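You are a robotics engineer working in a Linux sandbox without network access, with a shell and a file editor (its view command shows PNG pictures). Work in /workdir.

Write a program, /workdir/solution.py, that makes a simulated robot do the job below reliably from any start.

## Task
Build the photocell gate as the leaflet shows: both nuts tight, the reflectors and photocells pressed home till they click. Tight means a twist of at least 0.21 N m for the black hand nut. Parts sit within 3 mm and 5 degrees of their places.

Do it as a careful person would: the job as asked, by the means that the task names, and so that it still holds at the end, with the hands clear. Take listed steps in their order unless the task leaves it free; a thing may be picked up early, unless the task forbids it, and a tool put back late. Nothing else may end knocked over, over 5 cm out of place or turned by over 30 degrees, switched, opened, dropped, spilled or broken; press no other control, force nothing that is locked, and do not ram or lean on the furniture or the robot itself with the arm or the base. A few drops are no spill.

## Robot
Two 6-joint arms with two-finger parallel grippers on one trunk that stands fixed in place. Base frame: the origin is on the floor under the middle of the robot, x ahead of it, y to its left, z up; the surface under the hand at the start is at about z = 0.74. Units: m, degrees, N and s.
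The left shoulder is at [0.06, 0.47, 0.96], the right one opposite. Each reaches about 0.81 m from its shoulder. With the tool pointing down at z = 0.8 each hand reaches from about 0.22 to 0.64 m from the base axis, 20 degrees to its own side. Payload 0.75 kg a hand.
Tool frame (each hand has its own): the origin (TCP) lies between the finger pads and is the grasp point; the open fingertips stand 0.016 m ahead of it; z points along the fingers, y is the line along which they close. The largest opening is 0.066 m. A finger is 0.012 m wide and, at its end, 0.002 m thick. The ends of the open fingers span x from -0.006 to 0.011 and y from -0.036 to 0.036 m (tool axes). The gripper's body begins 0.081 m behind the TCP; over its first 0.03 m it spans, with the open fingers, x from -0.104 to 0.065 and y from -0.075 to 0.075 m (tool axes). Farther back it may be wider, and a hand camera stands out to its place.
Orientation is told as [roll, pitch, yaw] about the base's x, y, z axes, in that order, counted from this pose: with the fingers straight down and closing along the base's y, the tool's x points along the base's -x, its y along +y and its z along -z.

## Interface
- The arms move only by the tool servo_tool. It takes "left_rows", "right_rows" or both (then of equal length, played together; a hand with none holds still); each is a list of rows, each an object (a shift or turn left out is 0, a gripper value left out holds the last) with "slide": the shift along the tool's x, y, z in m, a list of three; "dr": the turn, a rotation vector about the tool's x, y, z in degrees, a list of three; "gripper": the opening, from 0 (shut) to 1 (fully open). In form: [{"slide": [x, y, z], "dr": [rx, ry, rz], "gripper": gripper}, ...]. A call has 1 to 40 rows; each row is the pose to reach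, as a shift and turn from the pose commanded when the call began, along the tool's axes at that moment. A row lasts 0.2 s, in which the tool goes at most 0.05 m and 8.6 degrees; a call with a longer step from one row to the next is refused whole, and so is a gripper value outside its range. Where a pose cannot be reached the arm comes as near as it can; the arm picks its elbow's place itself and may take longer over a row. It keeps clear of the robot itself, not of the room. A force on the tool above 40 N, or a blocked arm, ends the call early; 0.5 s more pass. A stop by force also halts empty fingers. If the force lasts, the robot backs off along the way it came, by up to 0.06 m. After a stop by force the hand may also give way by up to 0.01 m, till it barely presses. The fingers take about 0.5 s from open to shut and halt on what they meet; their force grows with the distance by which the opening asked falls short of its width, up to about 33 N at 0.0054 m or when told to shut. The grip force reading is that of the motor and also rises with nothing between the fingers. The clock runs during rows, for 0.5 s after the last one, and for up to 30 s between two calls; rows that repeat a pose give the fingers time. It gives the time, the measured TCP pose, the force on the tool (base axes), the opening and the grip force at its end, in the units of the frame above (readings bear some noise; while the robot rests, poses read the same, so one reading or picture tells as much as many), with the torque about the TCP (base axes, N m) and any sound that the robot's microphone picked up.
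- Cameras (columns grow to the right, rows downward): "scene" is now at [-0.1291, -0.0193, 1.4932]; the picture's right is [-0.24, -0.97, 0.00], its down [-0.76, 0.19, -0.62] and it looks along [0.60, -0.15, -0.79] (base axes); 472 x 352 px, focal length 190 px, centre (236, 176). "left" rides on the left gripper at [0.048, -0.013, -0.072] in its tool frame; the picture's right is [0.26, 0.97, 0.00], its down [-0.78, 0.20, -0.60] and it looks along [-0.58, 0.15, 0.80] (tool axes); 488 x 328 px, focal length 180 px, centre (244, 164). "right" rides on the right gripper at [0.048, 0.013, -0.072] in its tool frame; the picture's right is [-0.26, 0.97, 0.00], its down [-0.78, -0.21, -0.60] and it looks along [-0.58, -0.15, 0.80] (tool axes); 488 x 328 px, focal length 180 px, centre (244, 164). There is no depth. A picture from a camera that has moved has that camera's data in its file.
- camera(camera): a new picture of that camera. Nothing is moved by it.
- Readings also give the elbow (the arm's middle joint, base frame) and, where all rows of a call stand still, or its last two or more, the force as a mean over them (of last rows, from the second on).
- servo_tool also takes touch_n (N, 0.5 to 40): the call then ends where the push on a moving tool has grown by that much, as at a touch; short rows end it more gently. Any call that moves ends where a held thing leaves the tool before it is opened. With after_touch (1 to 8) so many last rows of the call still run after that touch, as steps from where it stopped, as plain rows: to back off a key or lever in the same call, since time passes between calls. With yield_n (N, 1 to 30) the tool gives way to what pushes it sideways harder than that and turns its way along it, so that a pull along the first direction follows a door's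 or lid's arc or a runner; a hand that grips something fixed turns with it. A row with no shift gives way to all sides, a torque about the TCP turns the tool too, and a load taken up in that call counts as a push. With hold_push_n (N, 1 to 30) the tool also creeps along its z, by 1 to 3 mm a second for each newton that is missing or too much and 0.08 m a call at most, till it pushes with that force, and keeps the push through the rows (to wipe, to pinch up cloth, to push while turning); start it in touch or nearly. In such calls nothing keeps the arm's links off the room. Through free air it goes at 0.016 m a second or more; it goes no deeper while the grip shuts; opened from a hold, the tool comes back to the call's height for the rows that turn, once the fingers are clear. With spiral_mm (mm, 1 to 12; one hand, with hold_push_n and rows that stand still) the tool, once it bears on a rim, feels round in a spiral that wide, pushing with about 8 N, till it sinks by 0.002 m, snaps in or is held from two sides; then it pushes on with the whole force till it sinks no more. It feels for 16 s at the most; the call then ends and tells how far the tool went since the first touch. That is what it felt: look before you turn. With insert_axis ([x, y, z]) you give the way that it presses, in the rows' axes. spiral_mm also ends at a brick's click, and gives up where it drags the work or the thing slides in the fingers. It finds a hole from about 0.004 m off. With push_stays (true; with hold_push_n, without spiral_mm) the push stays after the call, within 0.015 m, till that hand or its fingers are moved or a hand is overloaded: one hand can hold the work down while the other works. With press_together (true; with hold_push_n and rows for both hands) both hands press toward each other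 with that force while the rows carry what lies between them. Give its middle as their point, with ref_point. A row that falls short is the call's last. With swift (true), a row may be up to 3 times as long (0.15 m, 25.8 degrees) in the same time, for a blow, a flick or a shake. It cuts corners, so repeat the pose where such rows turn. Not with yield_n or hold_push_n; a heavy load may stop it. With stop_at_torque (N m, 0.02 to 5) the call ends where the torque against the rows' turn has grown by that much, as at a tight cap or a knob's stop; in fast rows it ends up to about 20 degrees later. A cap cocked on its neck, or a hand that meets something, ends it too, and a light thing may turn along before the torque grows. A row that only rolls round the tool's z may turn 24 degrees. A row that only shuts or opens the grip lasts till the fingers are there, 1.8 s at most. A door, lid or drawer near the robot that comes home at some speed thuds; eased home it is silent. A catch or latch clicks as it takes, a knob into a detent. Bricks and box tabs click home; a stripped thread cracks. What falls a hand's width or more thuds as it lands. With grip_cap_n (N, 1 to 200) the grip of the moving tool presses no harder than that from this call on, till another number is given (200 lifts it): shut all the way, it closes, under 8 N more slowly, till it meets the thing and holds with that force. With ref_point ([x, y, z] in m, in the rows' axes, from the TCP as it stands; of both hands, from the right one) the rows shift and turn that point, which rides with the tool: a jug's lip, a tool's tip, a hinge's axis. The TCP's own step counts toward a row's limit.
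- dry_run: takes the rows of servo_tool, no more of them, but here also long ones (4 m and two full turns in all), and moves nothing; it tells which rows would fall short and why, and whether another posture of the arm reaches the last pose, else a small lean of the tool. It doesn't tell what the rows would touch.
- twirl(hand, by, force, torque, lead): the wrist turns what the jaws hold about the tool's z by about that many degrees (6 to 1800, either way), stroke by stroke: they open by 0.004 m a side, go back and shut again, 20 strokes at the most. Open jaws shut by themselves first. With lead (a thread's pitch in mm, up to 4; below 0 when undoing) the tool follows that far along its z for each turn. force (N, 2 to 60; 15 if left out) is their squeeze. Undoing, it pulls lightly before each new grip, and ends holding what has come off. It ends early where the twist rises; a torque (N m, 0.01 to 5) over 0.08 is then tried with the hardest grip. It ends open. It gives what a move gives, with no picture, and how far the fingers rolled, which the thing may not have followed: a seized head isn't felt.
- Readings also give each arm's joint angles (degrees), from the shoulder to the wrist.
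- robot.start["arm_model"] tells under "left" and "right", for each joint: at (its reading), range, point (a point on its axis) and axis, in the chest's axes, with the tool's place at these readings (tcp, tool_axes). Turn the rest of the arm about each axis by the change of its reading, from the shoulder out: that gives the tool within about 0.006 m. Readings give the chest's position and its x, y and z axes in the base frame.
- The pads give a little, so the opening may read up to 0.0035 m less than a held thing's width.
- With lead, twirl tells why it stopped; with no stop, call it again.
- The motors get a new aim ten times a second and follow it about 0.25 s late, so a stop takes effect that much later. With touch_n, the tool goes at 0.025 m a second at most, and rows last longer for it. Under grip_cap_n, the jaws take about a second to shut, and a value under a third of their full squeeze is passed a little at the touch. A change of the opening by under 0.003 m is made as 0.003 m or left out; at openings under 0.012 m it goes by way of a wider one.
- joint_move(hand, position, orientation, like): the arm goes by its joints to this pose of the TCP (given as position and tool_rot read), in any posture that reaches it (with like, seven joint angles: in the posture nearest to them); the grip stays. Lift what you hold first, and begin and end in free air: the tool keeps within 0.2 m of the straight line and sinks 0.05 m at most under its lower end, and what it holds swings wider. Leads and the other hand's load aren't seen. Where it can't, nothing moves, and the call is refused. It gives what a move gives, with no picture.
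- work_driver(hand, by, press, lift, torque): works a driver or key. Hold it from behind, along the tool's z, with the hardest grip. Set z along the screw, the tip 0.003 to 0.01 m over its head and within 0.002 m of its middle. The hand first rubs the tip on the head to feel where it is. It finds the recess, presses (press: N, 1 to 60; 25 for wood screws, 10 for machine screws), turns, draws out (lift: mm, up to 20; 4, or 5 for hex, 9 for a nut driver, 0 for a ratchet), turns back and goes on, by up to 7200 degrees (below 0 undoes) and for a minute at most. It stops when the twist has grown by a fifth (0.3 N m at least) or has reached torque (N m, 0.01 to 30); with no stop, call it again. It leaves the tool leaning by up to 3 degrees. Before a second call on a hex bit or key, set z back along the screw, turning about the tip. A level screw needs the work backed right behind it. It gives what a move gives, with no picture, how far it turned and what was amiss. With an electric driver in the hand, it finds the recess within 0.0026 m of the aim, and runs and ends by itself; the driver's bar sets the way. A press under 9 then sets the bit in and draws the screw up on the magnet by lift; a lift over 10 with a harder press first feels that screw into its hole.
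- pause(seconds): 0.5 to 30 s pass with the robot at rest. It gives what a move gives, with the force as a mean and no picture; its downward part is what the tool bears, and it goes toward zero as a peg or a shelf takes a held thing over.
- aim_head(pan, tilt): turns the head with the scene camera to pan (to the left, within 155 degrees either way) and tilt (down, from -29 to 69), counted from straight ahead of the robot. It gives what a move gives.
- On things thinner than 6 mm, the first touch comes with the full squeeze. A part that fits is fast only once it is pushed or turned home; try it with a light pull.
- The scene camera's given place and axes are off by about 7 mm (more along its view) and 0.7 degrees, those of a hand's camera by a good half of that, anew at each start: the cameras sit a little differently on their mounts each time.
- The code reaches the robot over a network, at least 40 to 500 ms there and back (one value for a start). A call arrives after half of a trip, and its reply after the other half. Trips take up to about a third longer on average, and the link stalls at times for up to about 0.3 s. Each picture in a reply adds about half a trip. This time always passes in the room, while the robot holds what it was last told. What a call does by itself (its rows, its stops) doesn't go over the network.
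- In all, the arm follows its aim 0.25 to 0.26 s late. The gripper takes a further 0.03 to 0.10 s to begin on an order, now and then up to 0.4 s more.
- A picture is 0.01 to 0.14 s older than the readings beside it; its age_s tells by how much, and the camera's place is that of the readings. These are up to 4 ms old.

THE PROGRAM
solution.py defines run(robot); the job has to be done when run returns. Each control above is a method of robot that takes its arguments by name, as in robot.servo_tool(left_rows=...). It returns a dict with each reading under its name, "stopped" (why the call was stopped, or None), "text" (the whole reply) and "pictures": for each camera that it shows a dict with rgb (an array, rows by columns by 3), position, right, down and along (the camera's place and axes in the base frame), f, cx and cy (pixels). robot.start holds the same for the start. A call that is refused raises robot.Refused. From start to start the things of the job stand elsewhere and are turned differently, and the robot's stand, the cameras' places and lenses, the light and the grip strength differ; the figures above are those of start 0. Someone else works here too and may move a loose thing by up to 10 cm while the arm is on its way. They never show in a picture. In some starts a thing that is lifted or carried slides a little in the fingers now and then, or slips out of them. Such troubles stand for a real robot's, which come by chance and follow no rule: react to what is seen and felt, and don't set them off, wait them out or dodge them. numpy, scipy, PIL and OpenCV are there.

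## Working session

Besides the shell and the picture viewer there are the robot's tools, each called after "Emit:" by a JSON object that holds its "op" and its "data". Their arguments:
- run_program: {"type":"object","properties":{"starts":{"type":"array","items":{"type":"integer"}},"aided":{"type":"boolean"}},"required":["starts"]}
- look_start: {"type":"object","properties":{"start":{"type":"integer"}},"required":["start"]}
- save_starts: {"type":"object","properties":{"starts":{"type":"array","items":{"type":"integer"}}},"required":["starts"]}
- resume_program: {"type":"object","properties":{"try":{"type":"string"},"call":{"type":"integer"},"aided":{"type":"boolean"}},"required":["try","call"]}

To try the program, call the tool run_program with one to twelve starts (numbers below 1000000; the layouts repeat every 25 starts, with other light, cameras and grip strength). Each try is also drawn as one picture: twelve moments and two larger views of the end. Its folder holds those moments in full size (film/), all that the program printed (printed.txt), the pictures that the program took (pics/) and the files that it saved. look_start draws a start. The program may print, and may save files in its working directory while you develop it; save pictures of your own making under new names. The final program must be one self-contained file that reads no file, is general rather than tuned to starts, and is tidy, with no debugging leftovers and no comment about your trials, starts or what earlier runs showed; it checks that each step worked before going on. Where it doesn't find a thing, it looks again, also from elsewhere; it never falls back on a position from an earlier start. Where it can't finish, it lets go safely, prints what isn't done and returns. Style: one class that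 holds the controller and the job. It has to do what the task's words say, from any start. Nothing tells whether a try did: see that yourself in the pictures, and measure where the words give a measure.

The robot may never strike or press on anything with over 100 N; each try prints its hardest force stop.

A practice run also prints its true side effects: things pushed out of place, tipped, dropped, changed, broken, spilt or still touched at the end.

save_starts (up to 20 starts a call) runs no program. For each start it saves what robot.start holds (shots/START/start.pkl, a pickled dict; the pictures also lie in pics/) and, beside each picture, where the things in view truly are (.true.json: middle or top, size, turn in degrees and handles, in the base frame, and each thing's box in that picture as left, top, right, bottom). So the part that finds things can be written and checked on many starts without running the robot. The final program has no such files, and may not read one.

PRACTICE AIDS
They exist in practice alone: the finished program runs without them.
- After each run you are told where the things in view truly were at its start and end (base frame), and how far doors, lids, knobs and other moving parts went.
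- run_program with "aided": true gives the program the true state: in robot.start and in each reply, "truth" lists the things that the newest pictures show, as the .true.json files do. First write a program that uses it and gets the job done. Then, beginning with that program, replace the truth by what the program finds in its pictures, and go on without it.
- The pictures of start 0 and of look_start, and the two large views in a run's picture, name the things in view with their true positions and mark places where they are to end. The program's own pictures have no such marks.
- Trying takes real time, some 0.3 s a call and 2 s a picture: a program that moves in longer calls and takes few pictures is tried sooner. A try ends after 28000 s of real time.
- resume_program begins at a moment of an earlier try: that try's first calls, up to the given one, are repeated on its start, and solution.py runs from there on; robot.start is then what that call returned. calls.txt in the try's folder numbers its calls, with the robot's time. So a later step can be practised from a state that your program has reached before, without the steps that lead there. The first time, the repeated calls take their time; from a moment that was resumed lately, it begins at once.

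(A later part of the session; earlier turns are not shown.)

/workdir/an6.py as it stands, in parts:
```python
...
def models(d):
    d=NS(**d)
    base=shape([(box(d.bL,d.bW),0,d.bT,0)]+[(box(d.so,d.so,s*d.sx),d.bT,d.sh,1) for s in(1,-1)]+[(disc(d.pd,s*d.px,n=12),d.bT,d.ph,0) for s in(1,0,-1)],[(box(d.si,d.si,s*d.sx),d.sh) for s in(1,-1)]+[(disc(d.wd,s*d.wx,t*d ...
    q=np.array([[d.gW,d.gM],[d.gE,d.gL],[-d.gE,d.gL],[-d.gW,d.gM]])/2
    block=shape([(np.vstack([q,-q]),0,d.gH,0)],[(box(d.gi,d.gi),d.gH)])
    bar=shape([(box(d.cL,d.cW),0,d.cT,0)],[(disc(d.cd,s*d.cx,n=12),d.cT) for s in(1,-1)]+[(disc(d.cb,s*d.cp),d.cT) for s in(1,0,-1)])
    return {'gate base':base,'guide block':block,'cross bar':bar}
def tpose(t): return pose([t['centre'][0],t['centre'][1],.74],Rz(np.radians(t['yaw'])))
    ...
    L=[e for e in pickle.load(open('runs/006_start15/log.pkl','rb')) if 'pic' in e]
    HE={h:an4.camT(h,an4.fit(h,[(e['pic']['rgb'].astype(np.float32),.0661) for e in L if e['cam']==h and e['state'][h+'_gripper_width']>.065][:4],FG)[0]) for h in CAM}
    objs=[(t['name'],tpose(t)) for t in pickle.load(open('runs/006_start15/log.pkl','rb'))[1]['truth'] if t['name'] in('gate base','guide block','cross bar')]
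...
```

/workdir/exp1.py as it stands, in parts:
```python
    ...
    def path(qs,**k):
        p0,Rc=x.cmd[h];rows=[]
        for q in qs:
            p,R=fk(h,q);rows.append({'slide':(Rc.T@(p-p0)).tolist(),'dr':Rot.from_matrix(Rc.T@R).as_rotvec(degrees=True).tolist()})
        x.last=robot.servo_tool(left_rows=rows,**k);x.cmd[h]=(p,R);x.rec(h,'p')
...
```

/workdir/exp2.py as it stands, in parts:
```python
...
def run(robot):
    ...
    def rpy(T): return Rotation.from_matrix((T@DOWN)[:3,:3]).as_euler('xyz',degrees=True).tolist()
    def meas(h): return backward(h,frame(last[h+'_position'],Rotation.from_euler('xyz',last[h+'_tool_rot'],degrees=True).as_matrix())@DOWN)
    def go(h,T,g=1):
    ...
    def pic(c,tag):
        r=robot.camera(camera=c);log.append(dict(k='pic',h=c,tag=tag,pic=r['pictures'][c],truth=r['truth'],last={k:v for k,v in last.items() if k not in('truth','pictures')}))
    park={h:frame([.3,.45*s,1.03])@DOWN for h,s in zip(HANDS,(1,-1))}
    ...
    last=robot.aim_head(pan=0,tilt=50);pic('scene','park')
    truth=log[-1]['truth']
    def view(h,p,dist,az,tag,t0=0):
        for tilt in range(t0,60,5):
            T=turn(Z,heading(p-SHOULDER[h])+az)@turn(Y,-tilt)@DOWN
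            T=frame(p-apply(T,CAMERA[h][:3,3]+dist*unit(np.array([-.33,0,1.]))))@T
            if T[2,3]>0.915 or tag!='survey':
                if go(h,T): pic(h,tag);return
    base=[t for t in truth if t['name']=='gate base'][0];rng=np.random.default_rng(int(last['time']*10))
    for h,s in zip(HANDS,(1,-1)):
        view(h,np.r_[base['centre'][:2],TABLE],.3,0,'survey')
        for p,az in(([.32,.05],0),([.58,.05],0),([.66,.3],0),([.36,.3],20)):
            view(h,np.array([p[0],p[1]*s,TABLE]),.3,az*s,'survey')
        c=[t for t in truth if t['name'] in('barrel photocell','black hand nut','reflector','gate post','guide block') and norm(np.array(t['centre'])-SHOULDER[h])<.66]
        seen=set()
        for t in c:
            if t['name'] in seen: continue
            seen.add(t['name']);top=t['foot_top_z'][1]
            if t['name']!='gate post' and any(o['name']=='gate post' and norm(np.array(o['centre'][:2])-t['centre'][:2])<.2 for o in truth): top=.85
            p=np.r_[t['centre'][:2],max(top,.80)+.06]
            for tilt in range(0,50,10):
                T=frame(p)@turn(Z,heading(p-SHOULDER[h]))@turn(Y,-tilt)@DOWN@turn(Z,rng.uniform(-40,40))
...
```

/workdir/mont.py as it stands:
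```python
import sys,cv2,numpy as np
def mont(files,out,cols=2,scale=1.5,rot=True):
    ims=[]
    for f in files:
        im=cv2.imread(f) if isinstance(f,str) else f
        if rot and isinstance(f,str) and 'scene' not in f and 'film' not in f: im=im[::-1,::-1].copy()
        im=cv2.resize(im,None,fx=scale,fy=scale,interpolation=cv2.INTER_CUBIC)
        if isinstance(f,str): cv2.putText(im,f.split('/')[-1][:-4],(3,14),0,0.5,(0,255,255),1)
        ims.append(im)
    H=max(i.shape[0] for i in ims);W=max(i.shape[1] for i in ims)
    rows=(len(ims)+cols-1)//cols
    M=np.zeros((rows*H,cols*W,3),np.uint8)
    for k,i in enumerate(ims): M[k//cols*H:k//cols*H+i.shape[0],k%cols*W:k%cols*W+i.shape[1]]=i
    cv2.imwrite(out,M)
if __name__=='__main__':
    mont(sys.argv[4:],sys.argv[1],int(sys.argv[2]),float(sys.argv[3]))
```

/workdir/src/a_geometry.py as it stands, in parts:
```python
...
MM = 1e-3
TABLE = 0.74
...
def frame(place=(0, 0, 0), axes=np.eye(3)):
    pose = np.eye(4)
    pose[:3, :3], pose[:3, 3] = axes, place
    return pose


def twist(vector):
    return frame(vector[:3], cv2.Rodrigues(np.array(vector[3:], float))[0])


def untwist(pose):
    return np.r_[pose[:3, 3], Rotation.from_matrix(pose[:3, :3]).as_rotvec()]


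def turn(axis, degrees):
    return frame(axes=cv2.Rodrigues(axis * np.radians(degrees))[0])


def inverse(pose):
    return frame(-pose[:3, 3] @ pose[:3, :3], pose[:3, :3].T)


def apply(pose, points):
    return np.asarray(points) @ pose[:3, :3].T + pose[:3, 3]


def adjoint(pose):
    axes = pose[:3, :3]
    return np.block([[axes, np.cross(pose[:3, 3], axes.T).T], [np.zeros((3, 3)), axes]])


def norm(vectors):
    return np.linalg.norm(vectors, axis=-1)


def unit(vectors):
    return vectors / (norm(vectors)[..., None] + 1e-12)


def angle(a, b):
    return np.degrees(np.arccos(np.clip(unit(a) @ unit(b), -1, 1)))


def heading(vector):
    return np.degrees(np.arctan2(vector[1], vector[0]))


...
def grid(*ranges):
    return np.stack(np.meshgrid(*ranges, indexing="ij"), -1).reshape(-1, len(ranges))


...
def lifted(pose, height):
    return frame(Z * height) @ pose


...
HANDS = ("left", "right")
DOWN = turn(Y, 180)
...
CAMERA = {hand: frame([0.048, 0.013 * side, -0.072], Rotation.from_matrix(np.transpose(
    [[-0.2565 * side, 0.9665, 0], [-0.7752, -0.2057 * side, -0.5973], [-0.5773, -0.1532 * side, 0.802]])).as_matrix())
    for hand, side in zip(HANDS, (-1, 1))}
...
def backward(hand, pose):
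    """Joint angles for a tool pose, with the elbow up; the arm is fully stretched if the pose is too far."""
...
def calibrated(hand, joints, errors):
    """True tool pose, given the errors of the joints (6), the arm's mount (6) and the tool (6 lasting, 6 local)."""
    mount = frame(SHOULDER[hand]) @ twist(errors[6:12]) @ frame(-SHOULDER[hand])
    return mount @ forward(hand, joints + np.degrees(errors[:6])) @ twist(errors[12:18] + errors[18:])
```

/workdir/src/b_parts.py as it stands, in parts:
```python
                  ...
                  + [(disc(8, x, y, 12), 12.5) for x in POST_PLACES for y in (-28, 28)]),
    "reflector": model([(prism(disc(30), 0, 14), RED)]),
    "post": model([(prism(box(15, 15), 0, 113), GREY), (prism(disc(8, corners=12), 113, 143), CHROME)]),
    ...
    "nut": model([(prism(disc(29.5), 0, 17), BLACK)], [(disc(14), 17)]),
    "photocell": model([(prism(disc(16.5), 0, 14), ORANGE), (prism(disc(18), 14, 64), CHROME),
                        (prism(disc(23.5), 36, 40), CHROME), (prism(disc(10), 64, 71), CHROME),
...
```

View /tmp/m.png

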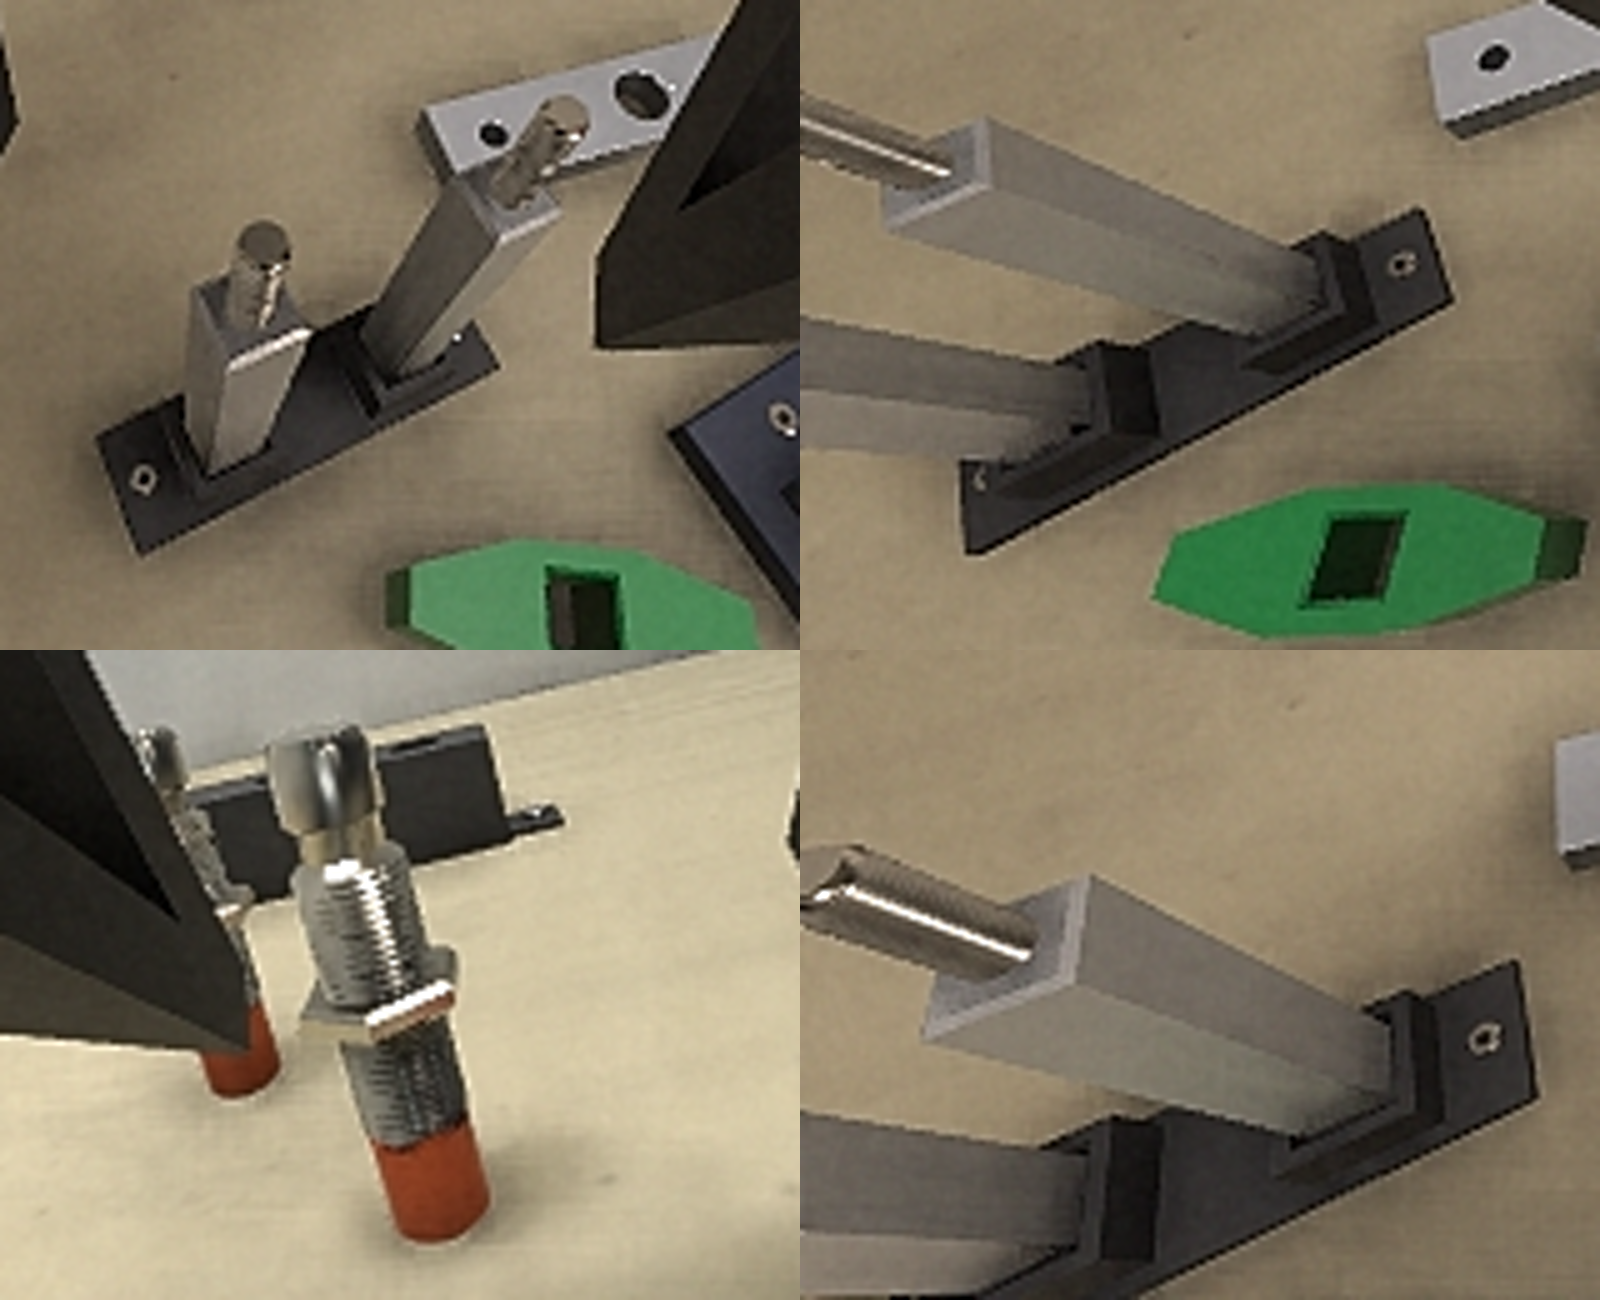

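```bash
cd /workdir; cat > src/b_vision.py <<'E'
# ---------------------------------------------------------------- pictures

def ramp(values, low, high):
    return np.clip((values - low) / (high - low), 0, 1)


def project(view, points):
    return view.focal * points[..., :2] / np.maximum(points[..., 2:], 3 * MM) + view.centre


def inside(view, pixels, margin=3):
    return np.all((pixels > margin) & (pixels < view.size - 1 - margin), -1)


def pixel_values(layers, layer, pixels):
    columns, rows = np.moveaxis((pixels + 0.5).astype(int), -1, 0)
    return layers[layer, rows.clip(0, layers.shape[1] - 1), columns.clip(0, layers.shape[2] - 1)]


def silhouette(view, shape, pose):
    mask = np.zeros(view.size[::-1], np.uint8)
    for corners in shape.corners:
        points = apply(pose, corners)
        if points[:, 2].max() > 0.01:
            cv2.fillConvexPoly(mask, cv2.convexHull(project(view, points).round().astype(np.int32)), 1)
    return mask


def grown(mask, pixels):
    return cv2.dilate(mask.astype(np.uint8), np.ones((2 * pixels + 1, 2 * pixels + 1))) > 0


def describe(view, rgb, on_table):
    """Adds colour and edge layers to a view. Colours are told relative to the table, whatever the light."""
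    tone = np.log(cv2.GaussianBlur(rgb, (0, 0), 0.8) + 8)
    chosen = tone[on_table] if on_table.sum() > 500 else tone.reshape(-1, 3)
    chosen = chosen[chosen.sum(1) >= np.percentile(chosen.sum(1), 30)]
    yellowness = chosen[:, 1] - chosen[:, 2]
    table = np.median(chosen[yellowness >= np.median(yellowness)], 0)
    tone -= table
    redness, blueness, light = tone[..., 0] - tone[..., 1], tone[..., 2] - tone[..., 1], tone.mean(2)
    around = cv2.morphologyEx(np.minimum(light, 0), cv2.MORPH_CLOSE, np.ones((41, 41)))
    warm, green = ramp(redness, 0.12, 0.28), ramp(-redness, 0.2, 0.3) * ramp(-blueness, -0.1, 0)
    yellow = ramp(-blueness / np.maximum(redness, 0.1), 0.08, 0.22)
    blue = ramp(blueness, 0.22, 0.3) * ramp(-light, 0.05, 0.25)
    plain = (1 - warm) * (1 - green) * (1 - blue)
    view.colours = np.array([warm * (1 - yellow), warm * yellow, green, blue,
                             plain * ramp(blueness, 0.04, 0.1) * ramp(light, -0.95, -0.65),
                             plain * ramp(-light + 0.5 * np.maximum(around, -0.8), 0.4, 0.7), 0 * light])
    view.table = (np.abs(redness) < 0.06) & (np.abs(blueness) < 0.06) & (light > -0.9)
    view.contrasts = cv2.transform(rgb / np.exp(table), np.array([[0.33, 0.33, 0.33], [1.2, -1.2, 0], [0, -1.5, 1.5]]))
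    smooth = cv2.GaussianBlur(view.contrasts, (0, 0), 1.3)
    across, down = (cv2.Sobel(smooth, cv2.CV_32F, dx, 1 - dx) / (smooth[..., :1] + 0.3) / 8 for dx in (1, 0))
    view.edges = np.array([np.tanh(norm(across * float(np.cos(a)) + down * float(np.sin(a))) / 0.06)
                           for a in np.arange(8) * np.pi / 8])


def hidden(points, blockers):
    """Tells which points (camera frame) lie behind one of the blockers: (model, pose, margin)."""
    found = np.zeros(len(points), bool)
    rays, reach = unit(points), norm(points)
    for shape, pose, margin in blockers:
        middles = apply(pose, shape.middles)
        ahead = rays @ middles.T
        near = (np.sum(middles ** 2, 1) - ahead ** 2 < (shape.radii + 2 * MM) ** 2) & (ahead - shape.radii < reach[:, None])
        which, solid = np.nonzero(near)
        if len(which):
            planes = shape.planes[solid]
            slope = np.einsum("ijk,ik->ij", planes[..., :3], points[which] @ pose[:3, :3])
            crossing = -(planes @ inverse(pose)[:, 3] - margin) / np.where(np.abs(slope) < 1e-12, 1e-12, slope)
            entry, leaving = np.where(slope < 0, crossing, 0).max(1), np.where(slope < 0, 1, crossing).min(1)
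            found[which[entry < np.minimum(leaving, 1)]] = True
    return found


def outline(view, shape, pose, blockers):
    """The edges of a model that a camera sees: points, pixels, outward normals and weights."""
    to_eye = unit(inverse(pose)[:3, 3] - shape.points)
    a, b = np.sum(shape.face * to_eye, 1), np.sum(shape.other_face * to_eye, 1)
    rim = shape.crease == 2
    index = np.flatnonzero(np.where(rim, a > 0.2, (a * b < 0) | ((shape.crease == 1) & (a > 0.2) & (b > 0.2))))
    outward = shape.face[index] + shape.other_face[index]
    points = apply(pose, shape.points[index])
    pixels = project(view, points)
    tangent = (project(view, points + 1e-4 * shape.along[index] @ pose[:3, :3].T) - pixels) / 1e-4
    normals = unit(tangent[:, ::-1] * [1, -1])
    normals *= np.sign(np.sum(normals * (project(view, points + 1e-4 * outward @ pose[:3, :3].T) - pixels), 1))[:, None]
    contour = (a * b < 0)[index] & ~rim[index]
    weights = np.minimum(norm(tangent) * shape.length[index] / 3, 1) * np.where(contour | rim[index], 1, 0.4)
    own = ~hidden(points + 0.3 * MM * outward @ pose[:3, :3].T, [(shape, pose, 0)])
    seen = own & (points[:, 2] > 0.02) & inside(view, pixels)
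    seen[seen] = ~hidden(points[seen], blockers)
    return Record(index=index[seen], points=points[seen], pixels=pixels[seen], normals=normals[seen], weights=weights[seen],
                  colours=np.where(contour, shape.colour[index], CHROME)[seen],
                  share=weights[seen].sum() / (weights[own].sum() + 1e-9))


def edge_motion(view, edges):
    """Pixels by which each edge sample moves along its normal for a twist in the camera's frame."""
    points, normals = edges.points, edges.normals
    slide = view.focal * np.c_[normals, -np.sum(normals * points[:, :2], 1) / points[:, 2]] / points[:, 2:]
    return np.c_[slide, np.cross(points, slide)]


def doubt(view, edges, covariance):
    """Pixels by which the edges may be off."""
    motion = edge_motion(view, edges)
    return np.sqrt(np.average(np.sum(motion @ covariance * motion, 1), weights=edges.weights))


def search(view, edges, covariance, random):
    """The twist, drawn from a covariance, that lays the edges best on the picture, and its score."""
    take = random.choice(len(edges.weights), 110, p=edges.weights / edges.weights.sum())
    points, normals, colours = edges.points[take], edges.normals[take], edges.colours[take]
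    direction = np.round(np.arctan2(normals[:, 1], normals[:, 0]) * 8 / np.pi).astype(int) % 8
    values, vectors = np.linalg.eigh(covariance)
    root, spread = vectors * np.sqrt(np.maximum(values, 0)), doubt(view, edges, covariance)
    best, scale, count = np.zeros(6), 1.2, int(np.clip(15 * spread ** 2, 200, 2500))
    while True:
        draws = best + np.vstack([np.zeros(6), scale * random.normal(size=(count, 6)) @ root.T])
        turned = np.cross(draws[:, None, 3:], points) + draws[:, None, :3]
        pixels = project(view, points + turned)
        gap = normals * np.clip(0.25 * scale * spread, 1.8, 4)
        scores = (pixel_values(view.edges, direction, pixels) + pixel_values(view.colours, colours, pixels - gap)
                  - pixel_values(view.colours, colours, pixels + gap))
        scores = np.where(pixel_values(view.clear[None], 0, pixels) & inside(view, pixels, 0), scores, 0.3).mean(1)
        best, scale, count = draws[scores.argmax()], scale * 0.35, 200
        if scale * spread < 0.7:
            return best, scores.max()


def edge_offsets(view, pixels, normals, reach):
    """Distance along each normal to the likeliest edge, and that edge's strength."""
    steps = np.arange(-reach - 2, reach + 2.01, 0.5)
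    places = (pixels[:, None] + normals[:, None] * steps[:, None]).astype(np.float32)
    profile = cv2.remap(view.contrasts, places, None, cv2.INTER_LINEAR, borderMode=cv2.BORDER_REPLICATE)
    change, steps = norm(profile[:, 4:] - profile[:, :-4]), steps[3:-3]
    middle = change[:, 1:-1]
    peaks = (middle >= change[:, :-2]) & (middle > change[:, 2:])
    scores = peaks * middle / (middle + 0.15) * np.exp(-0.5 * (steps / reach) ** 2)
    best = scores.argmax(1)
    before, at, after = (change[np.arange(len(best)), best + k] for k in range(3))
    offsets = steps[best] + 0.25 * (before - after) / np.minimum(before - 2 * at + after, -1e-6)
    return np.clip(offsets, -reach, reach), at * (scores.max(1) > 0)


def measure(view, edges, reach):
    """What the picture says about a model's twist (information matrix and vector), and how well the model fits."""
    offsets, strength = edge_offsets(view, edges.pixels, edges.normals, reach)
    weights = edges.weights * strength ** 2 / (strength ** 2 + 0.1 ** 2) / (1 + (3 * offsets / reach) ** 2)
    weights *= 5 / (1 + weights.sum() / 80)
    motion = np.c_[edge_motion(view, edges), np.ones(len(offsets))]
    matrix, vector = motion.T @ (motion * weights[:, None]), motion.T @ (weights * offsets)
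    blur = matrix[:6, 6] / (matrix[6, 6] + 1 / 0.25 ** 2)
    coloured = edges.weights * (edges.colours != CHROME)
    fill = pixel_values(view.colours, edges.colours, edges.pixels - 2 * edges.normals)
    return Record(matrix=matrix[:6, :6] - np.outer(blur, matrix[6, :6]), vector=vector[:6] - blur * vector[6],
                  match=np.average(ramp(strength, 0.03, 0.09) * ramp(-np.abs(offsets), -1.4, -0.7), weights=edges.weights),
                  fill=(coloured @ fill + 0.25) / (coloured.sum() + 0.5), size=edges.weights.sum(), share=edges.share)


def find_eye(hand, picture, opening):
    """The hand camera's pose on the gripper, from the outline of the open fingers."""
    view = Record(focal=picture["f"], centre=np.array([picture["cx"], picture["cy"]]) - 0.5)
    view.contrasts = picture["rgb"].astype(np.float32) / 250
    tip, far_tip, knee, heel = FINGER_CORNERS + Y * opening / 2
    lines = [(tip, far_tip, knee, np.linspace(0.2, 0.8, 6)), (tip, knee, heel, np.linspace(0.04, 0.85, 24)),
             (far_tip, heel, knee, np.linspace(0.04, 0.85, 24))]
    marks = np.array([np.array([a + (b - a) * t, b - a, a - c]) * [1, side, 1]
                      for side in (1, -1) for a, b, c, parts in lines for t in parts])

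    def edges_from(eye):
        points, along, outward = apply(inverse(eye), marks[:, 0]), marks[:, 1] @ eye[:3, :3], marks[:, 2] @ eye[:3, :3]
        pixels = project(view, points)
        normals = unit((project(view, points + MM * along) - pixels)[:, ::-1] * [1, -1])
        normals *= np.sign(np.sum(normals * (project(view, points + MM * outward) - pixels), 1))[:, None]
        return Record(points=points, pixels=pixels, normals=normals)

    edges, shifts = edges_from(CAMERA[hand]), grid(*[np.arange(-12, 12.1, 1.2) * MM] * 3)
    tone = cv2.GaussianBlur(np.log(view.contrasts.mean(2) + 0.04), (0, 0), 2.5)
    places = project(view, edges.points - shifts[:, None]).astype(np.float32)
    rise = sum(cv2.remap(cv2.Sobel(tone, cv2.CV_32F, 1 - k, k) / 8, places, None, cv2.INTER_LINEAR) * edges.normals[:, k]
               for k in (0, 1))
    error = np.r_[shifts[np.tanh(rise / 0.1).mean(1).argmax()], 0, 0, 0]
    prior = np.diag(np.repeat([4 * MM, 0.005], 3) ** -2.0)
    for reach in (5, 4, 3, 2, 2, 2):
        edges = edges_from(CAMERA[hand] @ twist(error))
        offsets, strength = edge_offsets(view, edges.pixels, edges.normals, reach)
        motion, weights = -edge_motion(view, edges), 4 * ramp(strength, 0.03, 0.28) / (1 + (3 * offsets / reach) ** 2)
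        error += np.linalg.solve(prior + motion.T @ (motion * weights[:, None]), motion.T @ (weights * offsets) - prior @ error)
    return CAMERA[hand] @ twist(error)


E
cat > src/c_filter.py <<'E'
# ---------------------------------------------------------------- the job

DEG = np.pi / 180
ARM_DOUBT = np.r_[[2 * DEG] * 6, [5 * MM] * 3, 0.5 * DEG, 0.5 * DEG, 0, [0.7 * MM] * 3, [0.3 * DEG] * 3]
LOCAL_DOUBT = np.repeat([0.5 * MM, 0.15 * DEG], 3)
SCENE_DOUBT = np.repeat([7 * MM, 0.7 * DEG], 3)
ON_SIDE, ON_END = turn(X, 90), turn(Y, 90)
# For each kind: how many there are, the colour that shows it, where that colour lies on it, the least and the most
# of it (square millimetres), and its resting poses with the turn after which they repeat.
KINDS = {
    "leaflet": Record(count=1, colour=GREY, spot=(0, 25, 70), area=(8000, 2e5), rests=[(np.eye(4), 360)]),
    "base": Record(count=1, colour=BLUE, spot=(0, 0, 12), area=(3000, 35000), rests=[(np.eye(4), 180)]),
    "rack": Record(count=1, colour=BLACK, spot=(0, 0, 20), area=(2500, 14000), rests=[(np.eye(4), 180)]),
    "bar": Record(count=1, colour=GREY, spot=(0, 0, 8), area=(1500, 16000), rests=[(np.eye(4), 180), (ON_SIDE, 180)]),
    "block": Record(count=2, colour=GREEN, spot=(0, 0, 15), area=(500, 5500), rests=[(np.eye(4), 180), (ON_END, 180)]),
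    "reflector": Record(count=3, colour=RED, spot=(0, 0, 7), area=(200, 1600), rests=[(np.eye(4), 0), (ON_SIDE, 180)]),
    "stand": Record(count=1, colour=BLACK, spot=(0, 0, 5), area=(800, 5000), rests=[(np.eye(4), 180)]),
    "nut": Record(count=2, colour=BLACK, spot=(0, 0, 8), area=(250, 1800), rests=[(np.eye(4), 0), (ON_SIDE, 180)]),
    "photocell": Record(count=3, colour=ORANGE, spot=(0, 0, 6), area=(30, 700), rests=[(np.eye(4), 0), (ON_SIDE, 360)]),
    "post": Record(count=2, colour=GREY, spot=(0, 0, 56), area=(500, 3500), rests=[(ON_SIDE, 360)]),
}
FIXED = ("leaflet", "rack", "stand")


def doubts(slide, rise, tilt, spin):
    """Standard deviations of a pose, from millimetres and degrees."""
    return np.r_[np.array([slide, slide, rise]) * MM, np.array([tilt, tilt, spin]) * DEG]


def on_table(kind, pose):
    return lifted(pose, TABLE - min(apply(pose, corners)[:, 2].min() for corners in MODELS[kind].corners))


class GateBuilder:
    def __init__(self, robot):
        self.robot, self.reading = robot, robot.start
        self.random = np.random.default_rng(0)
        self.eye = {hand: find_eye(hand, robot.start["pictures"][hand], self.opening(hand)) for hand in HANDS}
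        self.errors = {"left": np.zeros(24), "right": np.zeros(24), "scene": np.zeros(6)}
        self.rows = {"left": slice(0, 24), "right": slice(24, 48), "scene": slice(48, 54)}
        self.covariance = np.diag(np.r_[ARM_DOUBT, LOCAL_DOUBT, ARM_DOUBT, LOCAL_DOUBT, SCENE_DOUBT] ** 2)
        self.last_look = {hand: self.tool(hand) for hand in HANDS}
        self.things, self.table_edge = [], None
        self.aim = {}

    # ------------------------------------------------------------ what is known

    def opening(self, hand):
        return self.reading[hand + "_gripper_width"]

    def joints(self, hand):
        axes = Rotation.from_euler("xyz", self.reading[hand + "_tool_rot"], degrees=True).as_matrix()
        return backward(hand, frame(self.reading[hand + "_position"], axes) @ DOWN)

    def tool(self, hand):
        return calibrated(hand, self.joints(hand), self.errors[hand])

    def pose(self, thing):
        if thing.parent is None:
            return thing.local
        return (self.tool(thing.parent) if thing.parent in HANDS else self.pose(thing.parent)) @ thing.local

    def middle(self, thing):
        return apply(self.pose(thing), thing.shape.middle)

    def all_of(self, kind):
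        return [thing for thing in self.things if thing.kind == kind]

    def add(self, kind, pose, spread):
        first = len(self.covariance)
        self.covariance = np.pad(self.covariance, (0, 6))
        thing = Record(rows=slice(first, first + 6), kind=kind, shape=MODELS[kind], misses=0, fit=None)
        self.things.append(thing)
        self.attach(thing, None, pose, spread)
        return thing

    def attach(self, thing, parent, local, spread):
        """Lets a thing go with a hand, with the base or with the table (None) from now on."""
        thing.parent, thing.local = parent, local
        self.covariance[thing.rows] = self.covariance[:, thing.rows] = 0
        self.loosen(thing, spread)

    def loosen(self, thing, spread):
        """Adds doubt about a thing's pose: in its parent's axes, about the grasp point or else its own origin."""
        lever = adjoint(inverse(thing.local) @ frame((0, 0, 0) if thing.parent in HANDS else thing.local[:3, 3]))
        self.covariance[thing.rows, thing.rows] += lever * spread ** 2 @ lever.T

    def correct(self, change):
        self.errors = {name: errors + change[self.rows[name]] for name, errors in self.errors.items()}
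        for thing in self.things:
            thing.local = thing.local @ twist(change[thing.rows])

    def off_table(self, points):
        """How far points lie outside the table's edge (below zero: inside)."""
        return (points[..., :2] @ self.table_edge[:, :2].T + self.table_edge[:, 2]).max(-1)

    # ------------------------------------------------------------ seeing

    def camera_pose(self, view, errors=None):
        errors = self.errors[view.camera] if errors is None else errors
        if view.camera == "scene":
            return view.given @ twist(errors)
        return calibrated(view.camera, view.joints, errors) @ self.eye[view.camera]

    def fingers(self, opening):
        return [turn(X, 0) @ np.diag([1, side, 1, 1]) @ frame(Y * opening / 2) for side in (1, -1)]

    def take_view(self, camera):
        picture = self.robot.camera(camera=camera)["pictures"][camera]
        axes = Rotation.from_matrix(np.c_[picture["right"], picture["down"], picture["along"]]).as_matrix()
        view = Record(camera=camera, focal=picture["f"], centre=np.array([picture["cx"], picture["cy"]]) - 0.5,
                      size=np.array(picture["rgb"].shape[1::-1]), given=frame(picture["position"], axes), fingers=[])
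        if camera in HANDS:
            view.joints = backward(camera, view.given @ inverse(CAMERA[camera]))
            view.fingers = [(FINGER, inverse(self.eye[camera]) @ pose, MM) for pose in self.fingers(self.opening(camera))]
            self.forget_local_error(camera)
        view.clear = ~grown(sum((silhouette(view, FINGER, pose) for _, pose, _ in view.fingers), np.zeros(view.size[::-1])), 2)
        ground = self.ground(view)
        near = np.all(np.abs(ground[..., :2] - [0.5, 0]) < [0.25, 0.45], -1)
        describe(view, picture["rgb"].astype(np.float32), near & view.clear)
        if self.table_edge is None:
            solid = cv2.morphologyEx(view.table.astype(np.uint8), cv2.MORPH_OPEN, np.ones((5, 5)))
            labels = cv2.connectedComponents(solid)[1]
            top = labels == np.bincount(labels[near & (solid > 0)]).argmax()
            self.table_edge = ConvexHull(cv2.approxPolyDP(cv2.convexHull(np.float32(ground[top, :2])), 0.02, True)[:, 0]).equations
        return view

    def forget_local_error(self, hand):
        """What the calibration leaves unexplained holds only near the pose where it was seen."""
        moved = untwist(inverse(self.last_look[hand]) @ self.tool(hand))
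        kept = 0.9 * np.exp(-norm(moved[:3]) / 0.12 - norm(moved[3:]) / 0.7)
        rows = slice(self.rows[hand].stop - 6, self.rows[hand].stop)
        self.errors[hand][18:] *= kept
        self.covariance[rows] *= kept
        self.covariance[:, rows] *= kept
        self.covariance[rows, rows] += np.diag(LOCAL_DOUBT ** 2) * (1 - kept ** 2)
        self.last_look[hand] = self.tool(hand)

    def ground(self, view, pixels=None, height=TABLE):
        """Where the rays through pixels (all, if left out) meet a level plane."""
        if pixels is None:
            pixels = np.dstack(np.meshgrid(*map(np.arange, view.size)))
        camera = self.camera_pose(view)
        rays = (pixels - view.centre) / view.focal @ camera[:3, :2].T + camera[:3, 2]
        return camera[:3, 3] + rays * (height - camera[2, 3]) / np.minimum(rays[..., 2:], -1e-3)

    def placed(self, view):
        """Every thing's pose in the camera's frame."""
        to_camera = inverse(self.camera_pose(view))
        return [inverse(self.eye[view.camera]) @ thing.local if thing.parent == view.camera else to_camera @ self.pose(thing)
                for thing in self.things]

    def outlines(self, view, things):
        """For those of the things that show: the thing, its pose in the camera's frame and its edges."""
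        poses, found = self.placed(view), []
        for thing, pose in zip(self.things, poses):
            if any(thing is other for other in things):
                others = [(other.shape, at, 0.5 * MM) for other, at in zip(self.things, poses) if other is not thing]
                edges = outline(view, thing.shape, pose, view.fingers + others)
                if edges.weights.sum() > 3:
                    found.append((thing, pose, edges))
        return found

    def lever(self, view, thing, pose):
        """How a thing's twist in the camera's frame depends on the filter's state."""
        lever = np.zeros((6, len(self.covariance)))
        lever[:, thing.rows] = adjoint(pose)
        if thing.parent != view.camera:
            lever[:, self.rows[view.camera]] = -view.lever
            if thing.parent is not None:
                lever[:, thing.parent.rows] = adjoint(pose @ inverse(thing.local))
        return lever

    def refine(self, view, shape, pose, covariance, blockers):
        """Fits one model alone, with its doubt given as a twist in the camera's frame. Gives the twist and the fit."""
        edges = outline(view, shape, pose, blockers)
        if edges.weights.sum() < 3:
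            return np.zeros(6), None
        change = search(view, edges, covariance, self.random)[0]
        for reach in (3, 2, 2):
            edges = outline(view, shape, twist(change) @ pose, blockers)
            if edges.weights.sum() < 3:
                return np.zeros(6), None
            fit = measure(view, edges, reach)
            change = np.linalg.solve(np.eye(6) + covariance @ fit.matrix, covariance @ (fit.vector + fit.matrix @ change))
        return change, fit

    def fit_things(self, view, things):
        """Moves the filter's state so that the things fit the picture. Gives the new covariance."""
        total = np.zeros(len(self.covariance))
        shown = self.outlines(view, things)
        standing = sorted((item for item in shown if item[0].parent != view.camera), key=lambda item: -item[2].weights.sum())
        if standing:
            lever = self.lever(view, *standing[0][:2])
            spread = lever @ self.covariance @ lever.T
            edges = Record(**{name: np.concatenate([getattr(item[2], name) for item in standing])
                              for name in ("points", "normals", "weights", "colours")})
            if doubt(view, edges, spread) > 1.5:
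                total = self.covariance @ lever.T @ np.linalg.solve(spread, search(view, edges, spread, self.random)[0])
                self.correct(total)
                shown = self.outlines(view, things)
        for thing, pose, edges in shown:
            spread = adjoint(pose) @ self.covariance[thing.rows, thing.rows] @ adjoint(pose).T
            if doubt(view, edges, spread) > 1.5 and edges.weights.sum() > 8 and thing.kind not in FIXED:
                change = np.zeros(len(total))
                change[thing.rows] = adjoint(inverse(pose)) @ search(view, edges, spread, self.random)[0]
                self.correct(change)
                total = total + change
        covariance = self.covariance
        for reach in (5, 3, 2, 2):
            levers, matrix, vector = [], [], []
            for thing, pose, edges in self.outlines(view, things):
                thing.fit, lever = measure(view, edges, reach), self.lever(view, thing, pose)
                levers.append(lever)
                matrix.append(thing.fit.matrix @ lever)
                vector.append(thing.fit.vector + matrix[-1] @ total)
            if levers:
                spread, matrix = self.covariance @ np.vstack(levers).T, np.vstack(matrix)
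                gain = spread @ np.linalg.inv(np.eye(len(matrix)) + matrix @ spread)
                change = gain @ np.concatenate(vector) - total
                self.correct(change)
                total, covariance = total + change, self.covariance - gain @ (matrix @ self.covariance)
        return (covariance + covariance.T) / 2

    def track(self, view):
        """Updates the filter from a picture, leaving out things that are not where they were."""
        camera = self.camera_pose(view)
        view.lever = np.transpose([untwist(inverse(camera) @ self.camera_pose(view, self.errors[view.camera] + 1e-6 * step)) / 1e-6
                                   for step in np.eye(len(self.errors[view.camera]))])
        for thing in self.things:
            thing.fit = None
            if thing.parent is None and thing.kind not in FIXED + ("base",):
                self.loosen(thing, doubts(0.15, 0, 0, 0.1))
        things = [thing for thing in self.things if thing.kind != "leaflet"
                  and (thing.parent not in HANDS or thing.parent == view.camera)]
        errors, poses = self.errors, [thing.local for thing in self.things]
        while True:
            covariance = self.fit_things(view, things)
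            good = [thing for thing in things if thing.fit and self.fits(thing.fit)]
            if not any(thing.fit and not self.fits(thing.fit) for thing in things):
                break
            self.errors, things = errors, good
            for thing, pose in zip(self.things, poses):
                thing.local = pose
        self.covariance = covariance
        for thing in self.things:
            if thing.fit and thing.fit.share > 0.5 and thing.fit.size > 10:
                thing.misses = 0 if self.fits(thing.fit) else thing.misses + 1

    @staticmethod
    def fits(fit):
        return fit.match > 0.45 and fit.fill > 0.25

    def detect(self, view, kinds):
        """Looks for things in those parts of the picture that nothing known explains."""
        camera = self.camera_pose(view)
        free = view.clear & (self.off_table(self.ground(view)) < -5 * MM)
        blockers = list(view.fingers)
        for thing, pose in zip(self.things, self.placed(view)):
            if thing.parent is not None or thing.kind in FIXED or not thing.fit or self.fits(thing.fit):
                free &= ~grown(silhouette(view, thing.shape, pose), 6 if thing.kind == "leaflet" else 2)
                blockers.append((thing.shape, pose, 0.5 * MM))
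        for kind in kinds:
            wanted = KINDS[kind]
            count, labels, stats, centres = cv2.connectedComponentsWithStats(np.uint8(free & (view.colours[wanted.colour] > 0.5)))
            for label in 1 + np.argsort(-stats[1:, 4])[:8]:
                blob = (labels == label) & free
                if wanted.count == 1 and any(not thing.misses for thing in self.all_of(kind)):
                    break
                depth = apply(inverse(camera), self.ground(view, centres[label]))[2]
                area = blob.sum() * (depth / view.focal / MM) ** 2
                if blob.sum() < 8 or not wanted.area[0] < area < wanted.area[1]:
                    continue
                pose, fit = self.explain(view, kind, blob, blockers)
                if pose is not None:
                    self.admit(kind, pose, fit, depth / view.focal / MM)
                    free &= ~grown(silhouette(view, MODELS[kind], inverse(camera) @ pose), 2)
                    blockers.append((MODELS[kind], inverse(camera) @ pose, 0.5 * MM))

    def explain(self, view, kind, blob, blockers):
        """The resting pose of a kind of thing that explains a patch of its colour, if there is one."""
        wanted, shape, to_camera = KINDS[kind], MODELS[kind], inverse(self.camera_pose(view))
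        pixels, guesses = np.argwhere(blob)[:, ::-1], []
        for rest, period in wanted.rests:
            spot = apply(on_table(kind, rest), np.array(wanted.spot) * MM)
            points = self.ground(view, pixels, spot[2])
            middle = points.mean(0)
            long = shape.radius > 0.05
            if long:
                axis = np.linalg.eigh(np.cov(points[:, :2].T))[1][:, 1]
                yaws = heading(axis) - (90 if kind == "post" else 0) + np.arange(0, period, 180)
            else:
                yaws = np.arange(0, max(period, 1), 20)
            slide = 0.22 * shape.radius if long else 4 * MM
            for yaw in yaws:
                pose = frame(middle) @ turn(Z, yaw) @ frame(-spot) @ on_table(kind, rest)
                lever = adjoint(to_camera @ frame(middle) @ turn(Z, yaw))
                spread = lever * doubts(slide / MM, 0.5, 0.3, 8 * (period > 0)) ** 2 @ lever.T
                edges = outline(view, shape, to_camera @ pose, blockers)
                if edges.weights.sum() > 5:
                    change, score = search(view, edges, spread, self.random)
                    guesses.append((score + 0.1 * (rest is wanted.rests[0][0]), twist(change) @ to_camera @ pose, spread / 9, rest))
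        best = (0, None, None)
        for _, pose, spread, rest in sorted(guesses, key=lambda guess: -guess[0])[:3]:
            change, fit = self.refine(view, shape, pose, spread, blockers)
            pose = twist(change) @ pose
            if fit and fit.match > 0.55 and fit.fill > 0.4 and fit.share > 0.4:
                covered = grown(silhouette(view, shape, pose), 1)[blob].mean()
                score = fit.match + 0.5 * fit.fill + covered + 0.08 * (rest is wanted.rests[0][0])
                if covered > 0.6 and score > best[0]:
                    best = (score, inverse(to_camera) @ pose, fit)
        return (None, None) if best[1] is None else (self.rested(kind, best[1]), best[2])

    @staticmethod
    def rested(kind, pose):
        """A pose laid exactly on the table, with the axis that is nearest to upright made so."""
        axes = np.vstack([pose[:3, :3].T, -pose[:3, :3].T])
        up = axes[axes[:, 2].argmax()]
        middle = apply(pose, MODELS[kind].middle)
        return on_table(kind, frame(middle) @ turn(unit(np.cross(up, Z)), angle(up, Z)) @ frame(-middle) @ pose)

    def admit(self, kind, pose, fit, blur):
        """Enters a thing that was found, in place of the one that it most likely is."""
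        spread = doubts(2 + 2 * blur, 0.1, 0.05, 3)
        known = [thing for thing in self.all_of(kind) if thing.parent is None]
        same = [thing for thing in known if norm(self.middle(thing) - apply(pose, thing.shape.middle)) < 0.02]
        if not same and len(self.all_of(kind)) >= KINDS[kind].count:
            same = sorted((thing for thing in known if thing.misses), key=lambda thing: -thing.misses)
        thing = same[0] if same else self.add(kind, pose, spread)
        self.attach(thing, None, pose, spread)
        thing.misses, thing.fit = 0, fit

    def look(self, camera):
        view = self.take_view(camera)
        self.track(view)
        kinds = list(KINDS)[:6] if camera == "scene" else list(KINDS)[1:]
        before = [thing.local for thing in self.things]
        self.detect(view, kinds)
        if len(before) < len(self.things) or any(pose is not thing.local for pose, thing in zip(before, self.things)):
            self.track(view)
        return view

E
cat > off.py <<'E'
# offline replay of logged pictures through the filter
import pickle,sys,time,numpy as np,cv2
cv2.setNumThreads(1)
src=''.join(open(f'/workdir/src/{f}.py').read() for f in('a_geometry','b_models','b_parts','b_vision','c_filter'))
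open('/tmp/gate_src.py','w').write(src);sys.path.insert(0,'/tmp')
from gate_src import *
import gate_src as G
from mont import mont
np.set_printoptions(linewidth=200,suppress=True,precision=2)
NAME={'gate base':'base','gate post':'post','guide block':'block','cross bar':'bar','black hand nut':'nut','barrel photocell':'photocell','reflector':'reflector','leaflet':'leaflet'}
class Fake:
    def __init__(s,pics,last): s.start=dict(last,pictures=pics)
    def camera(s,camera): return {'pictures':{camera:s.pic}}
def draw(g,view,rgb,scale=2):
    m=cv2.resize(rgb[...,::-1],None,fx=scale,fy=scale,interpolation=cv2.INTER_CUBIC);L=[]
    for t,pose,e in g.outlines(view,g.things):
        col=(255,255,0) if t.fit and g.fits(t.fit) else (255,0,255)
        for u in e.pixels: cv2.circle(m,tuple(int(round(((a+.5)*scale-.5)*16)) for a in u),8,col,-1,cv2.LINE_AA,4)
        L.append((e.pixels.mean(0)*scale,t))
    flip=view.camera!='scene'
    if flip: m=m[::-1,::-1].copy()
    for u,t in L:
        if flip: u=np.array(m.shape[1::-1])-u
        if t.fit: cv2.putText(m,f'{t.kind[:3]} {t.fit.match*100:.0f} {t.fit.fill*100:.0f}',(int(u[0])+8,int(u[1])+25),0,.4,(0,255,255),1,cv2.LINE_AA)
    return m
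def load(s):
    pics,L=pickle.load(open(f'/workdir/runs/009_start{s}/log.pkl','rb'));L=[e for e in L if e['k']=='pic']
    truth={(t['name'],tuple(t['centre'])):t for e in L for t in e['truth']}
    r=Fake(pics,L[0]['last']);return r,GateBuilder(r),L,list(truth.values())
def report(g,truth):
    out=[];used=set()
    for t in truth:
        c=[x for x in g.all_of(NAME[t['name']]) if norm(g.middle(x)-t['centre'])<.04]
        if not c: out.append(f"MISSING {t['name']} {t['centre']}");continue
        x=min(c,key=lambda x:norm(g.middle(x)-t['centre']));used.add(id(x));out.append(f"{x.kind[:3]}{np.round((g.middle(x)-t['centre'])*1e3).astype(int)}")
    for x in g.things:
        if id(x) not in used: out.append(f"EXTRA {x.kind} {np.round(g.middle(x)*1e3).astype(int)} m{x.misses}")
    return ' '.join(out)
if __name__=='__main__':
    for s in map(int,sys.argv[1:]):
        r,g,L,truth=load(s);ims=[];t0=time.time()
        for e in L:
            r.pic=e['pic'];g.reading=e['last'];v=g.look(e['h']);ims.append(draw(g,v,e['pic']['rgb']))
        print(s,'%.1fs'%(time.time()-t0),report(g,truth))
        pickle.dump(ims,open(f'/tmp/ims{s}.pkl','wb'))
E
export OMP_NUM_THREADS=1 OPENBLAS_NUM_THREADS=1; python3 off.py 11 && python3 -c "
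import pickle;from mont import mont
mont(pickle.load(open('/tmp/ims11.pkl','rb'))[:6],'/tmp/m.png',2,1)"
```

```text
11 11.2s bas[ 5 13  0] MISSING gate post [0.56, 0.296, 0.816] blo[ 4 13  0] MISSING gate post [0.56, 0.244, 0.816] blo[ 3 13  0] bar[ 5 14  0] nut[ 5 12  1] nut[ 3 15  7] MISSING barrel photocell [0.611, -0.14, 0.785] ref[ 9 12  0] pho[ 8 12  0] ref[ 7 11  0] pho[ 8 14  0] ref[ 4 13  0] lea[15  4  0] EXTRA rack [ 595 -215  758] m3 EXTRA stand [562 283 750] m0 EXTRA photocell [ 591 -167  752] m0 EXTRA post [694 297 747] m7 EXTRA nut [ 432 -256  755] m2 EXTRA post [935 383 748] m4 EXTRA post [604 246 747] m7 EXTRA post [937 521 747] m0 EXTRA nut [ 618 -154  755] m0 EXTRA nut [ 587 -119  755] m0 EXTRA nut [ 620 -124  755] m0 EXTRA nut [ 559 -132  755] m5
```

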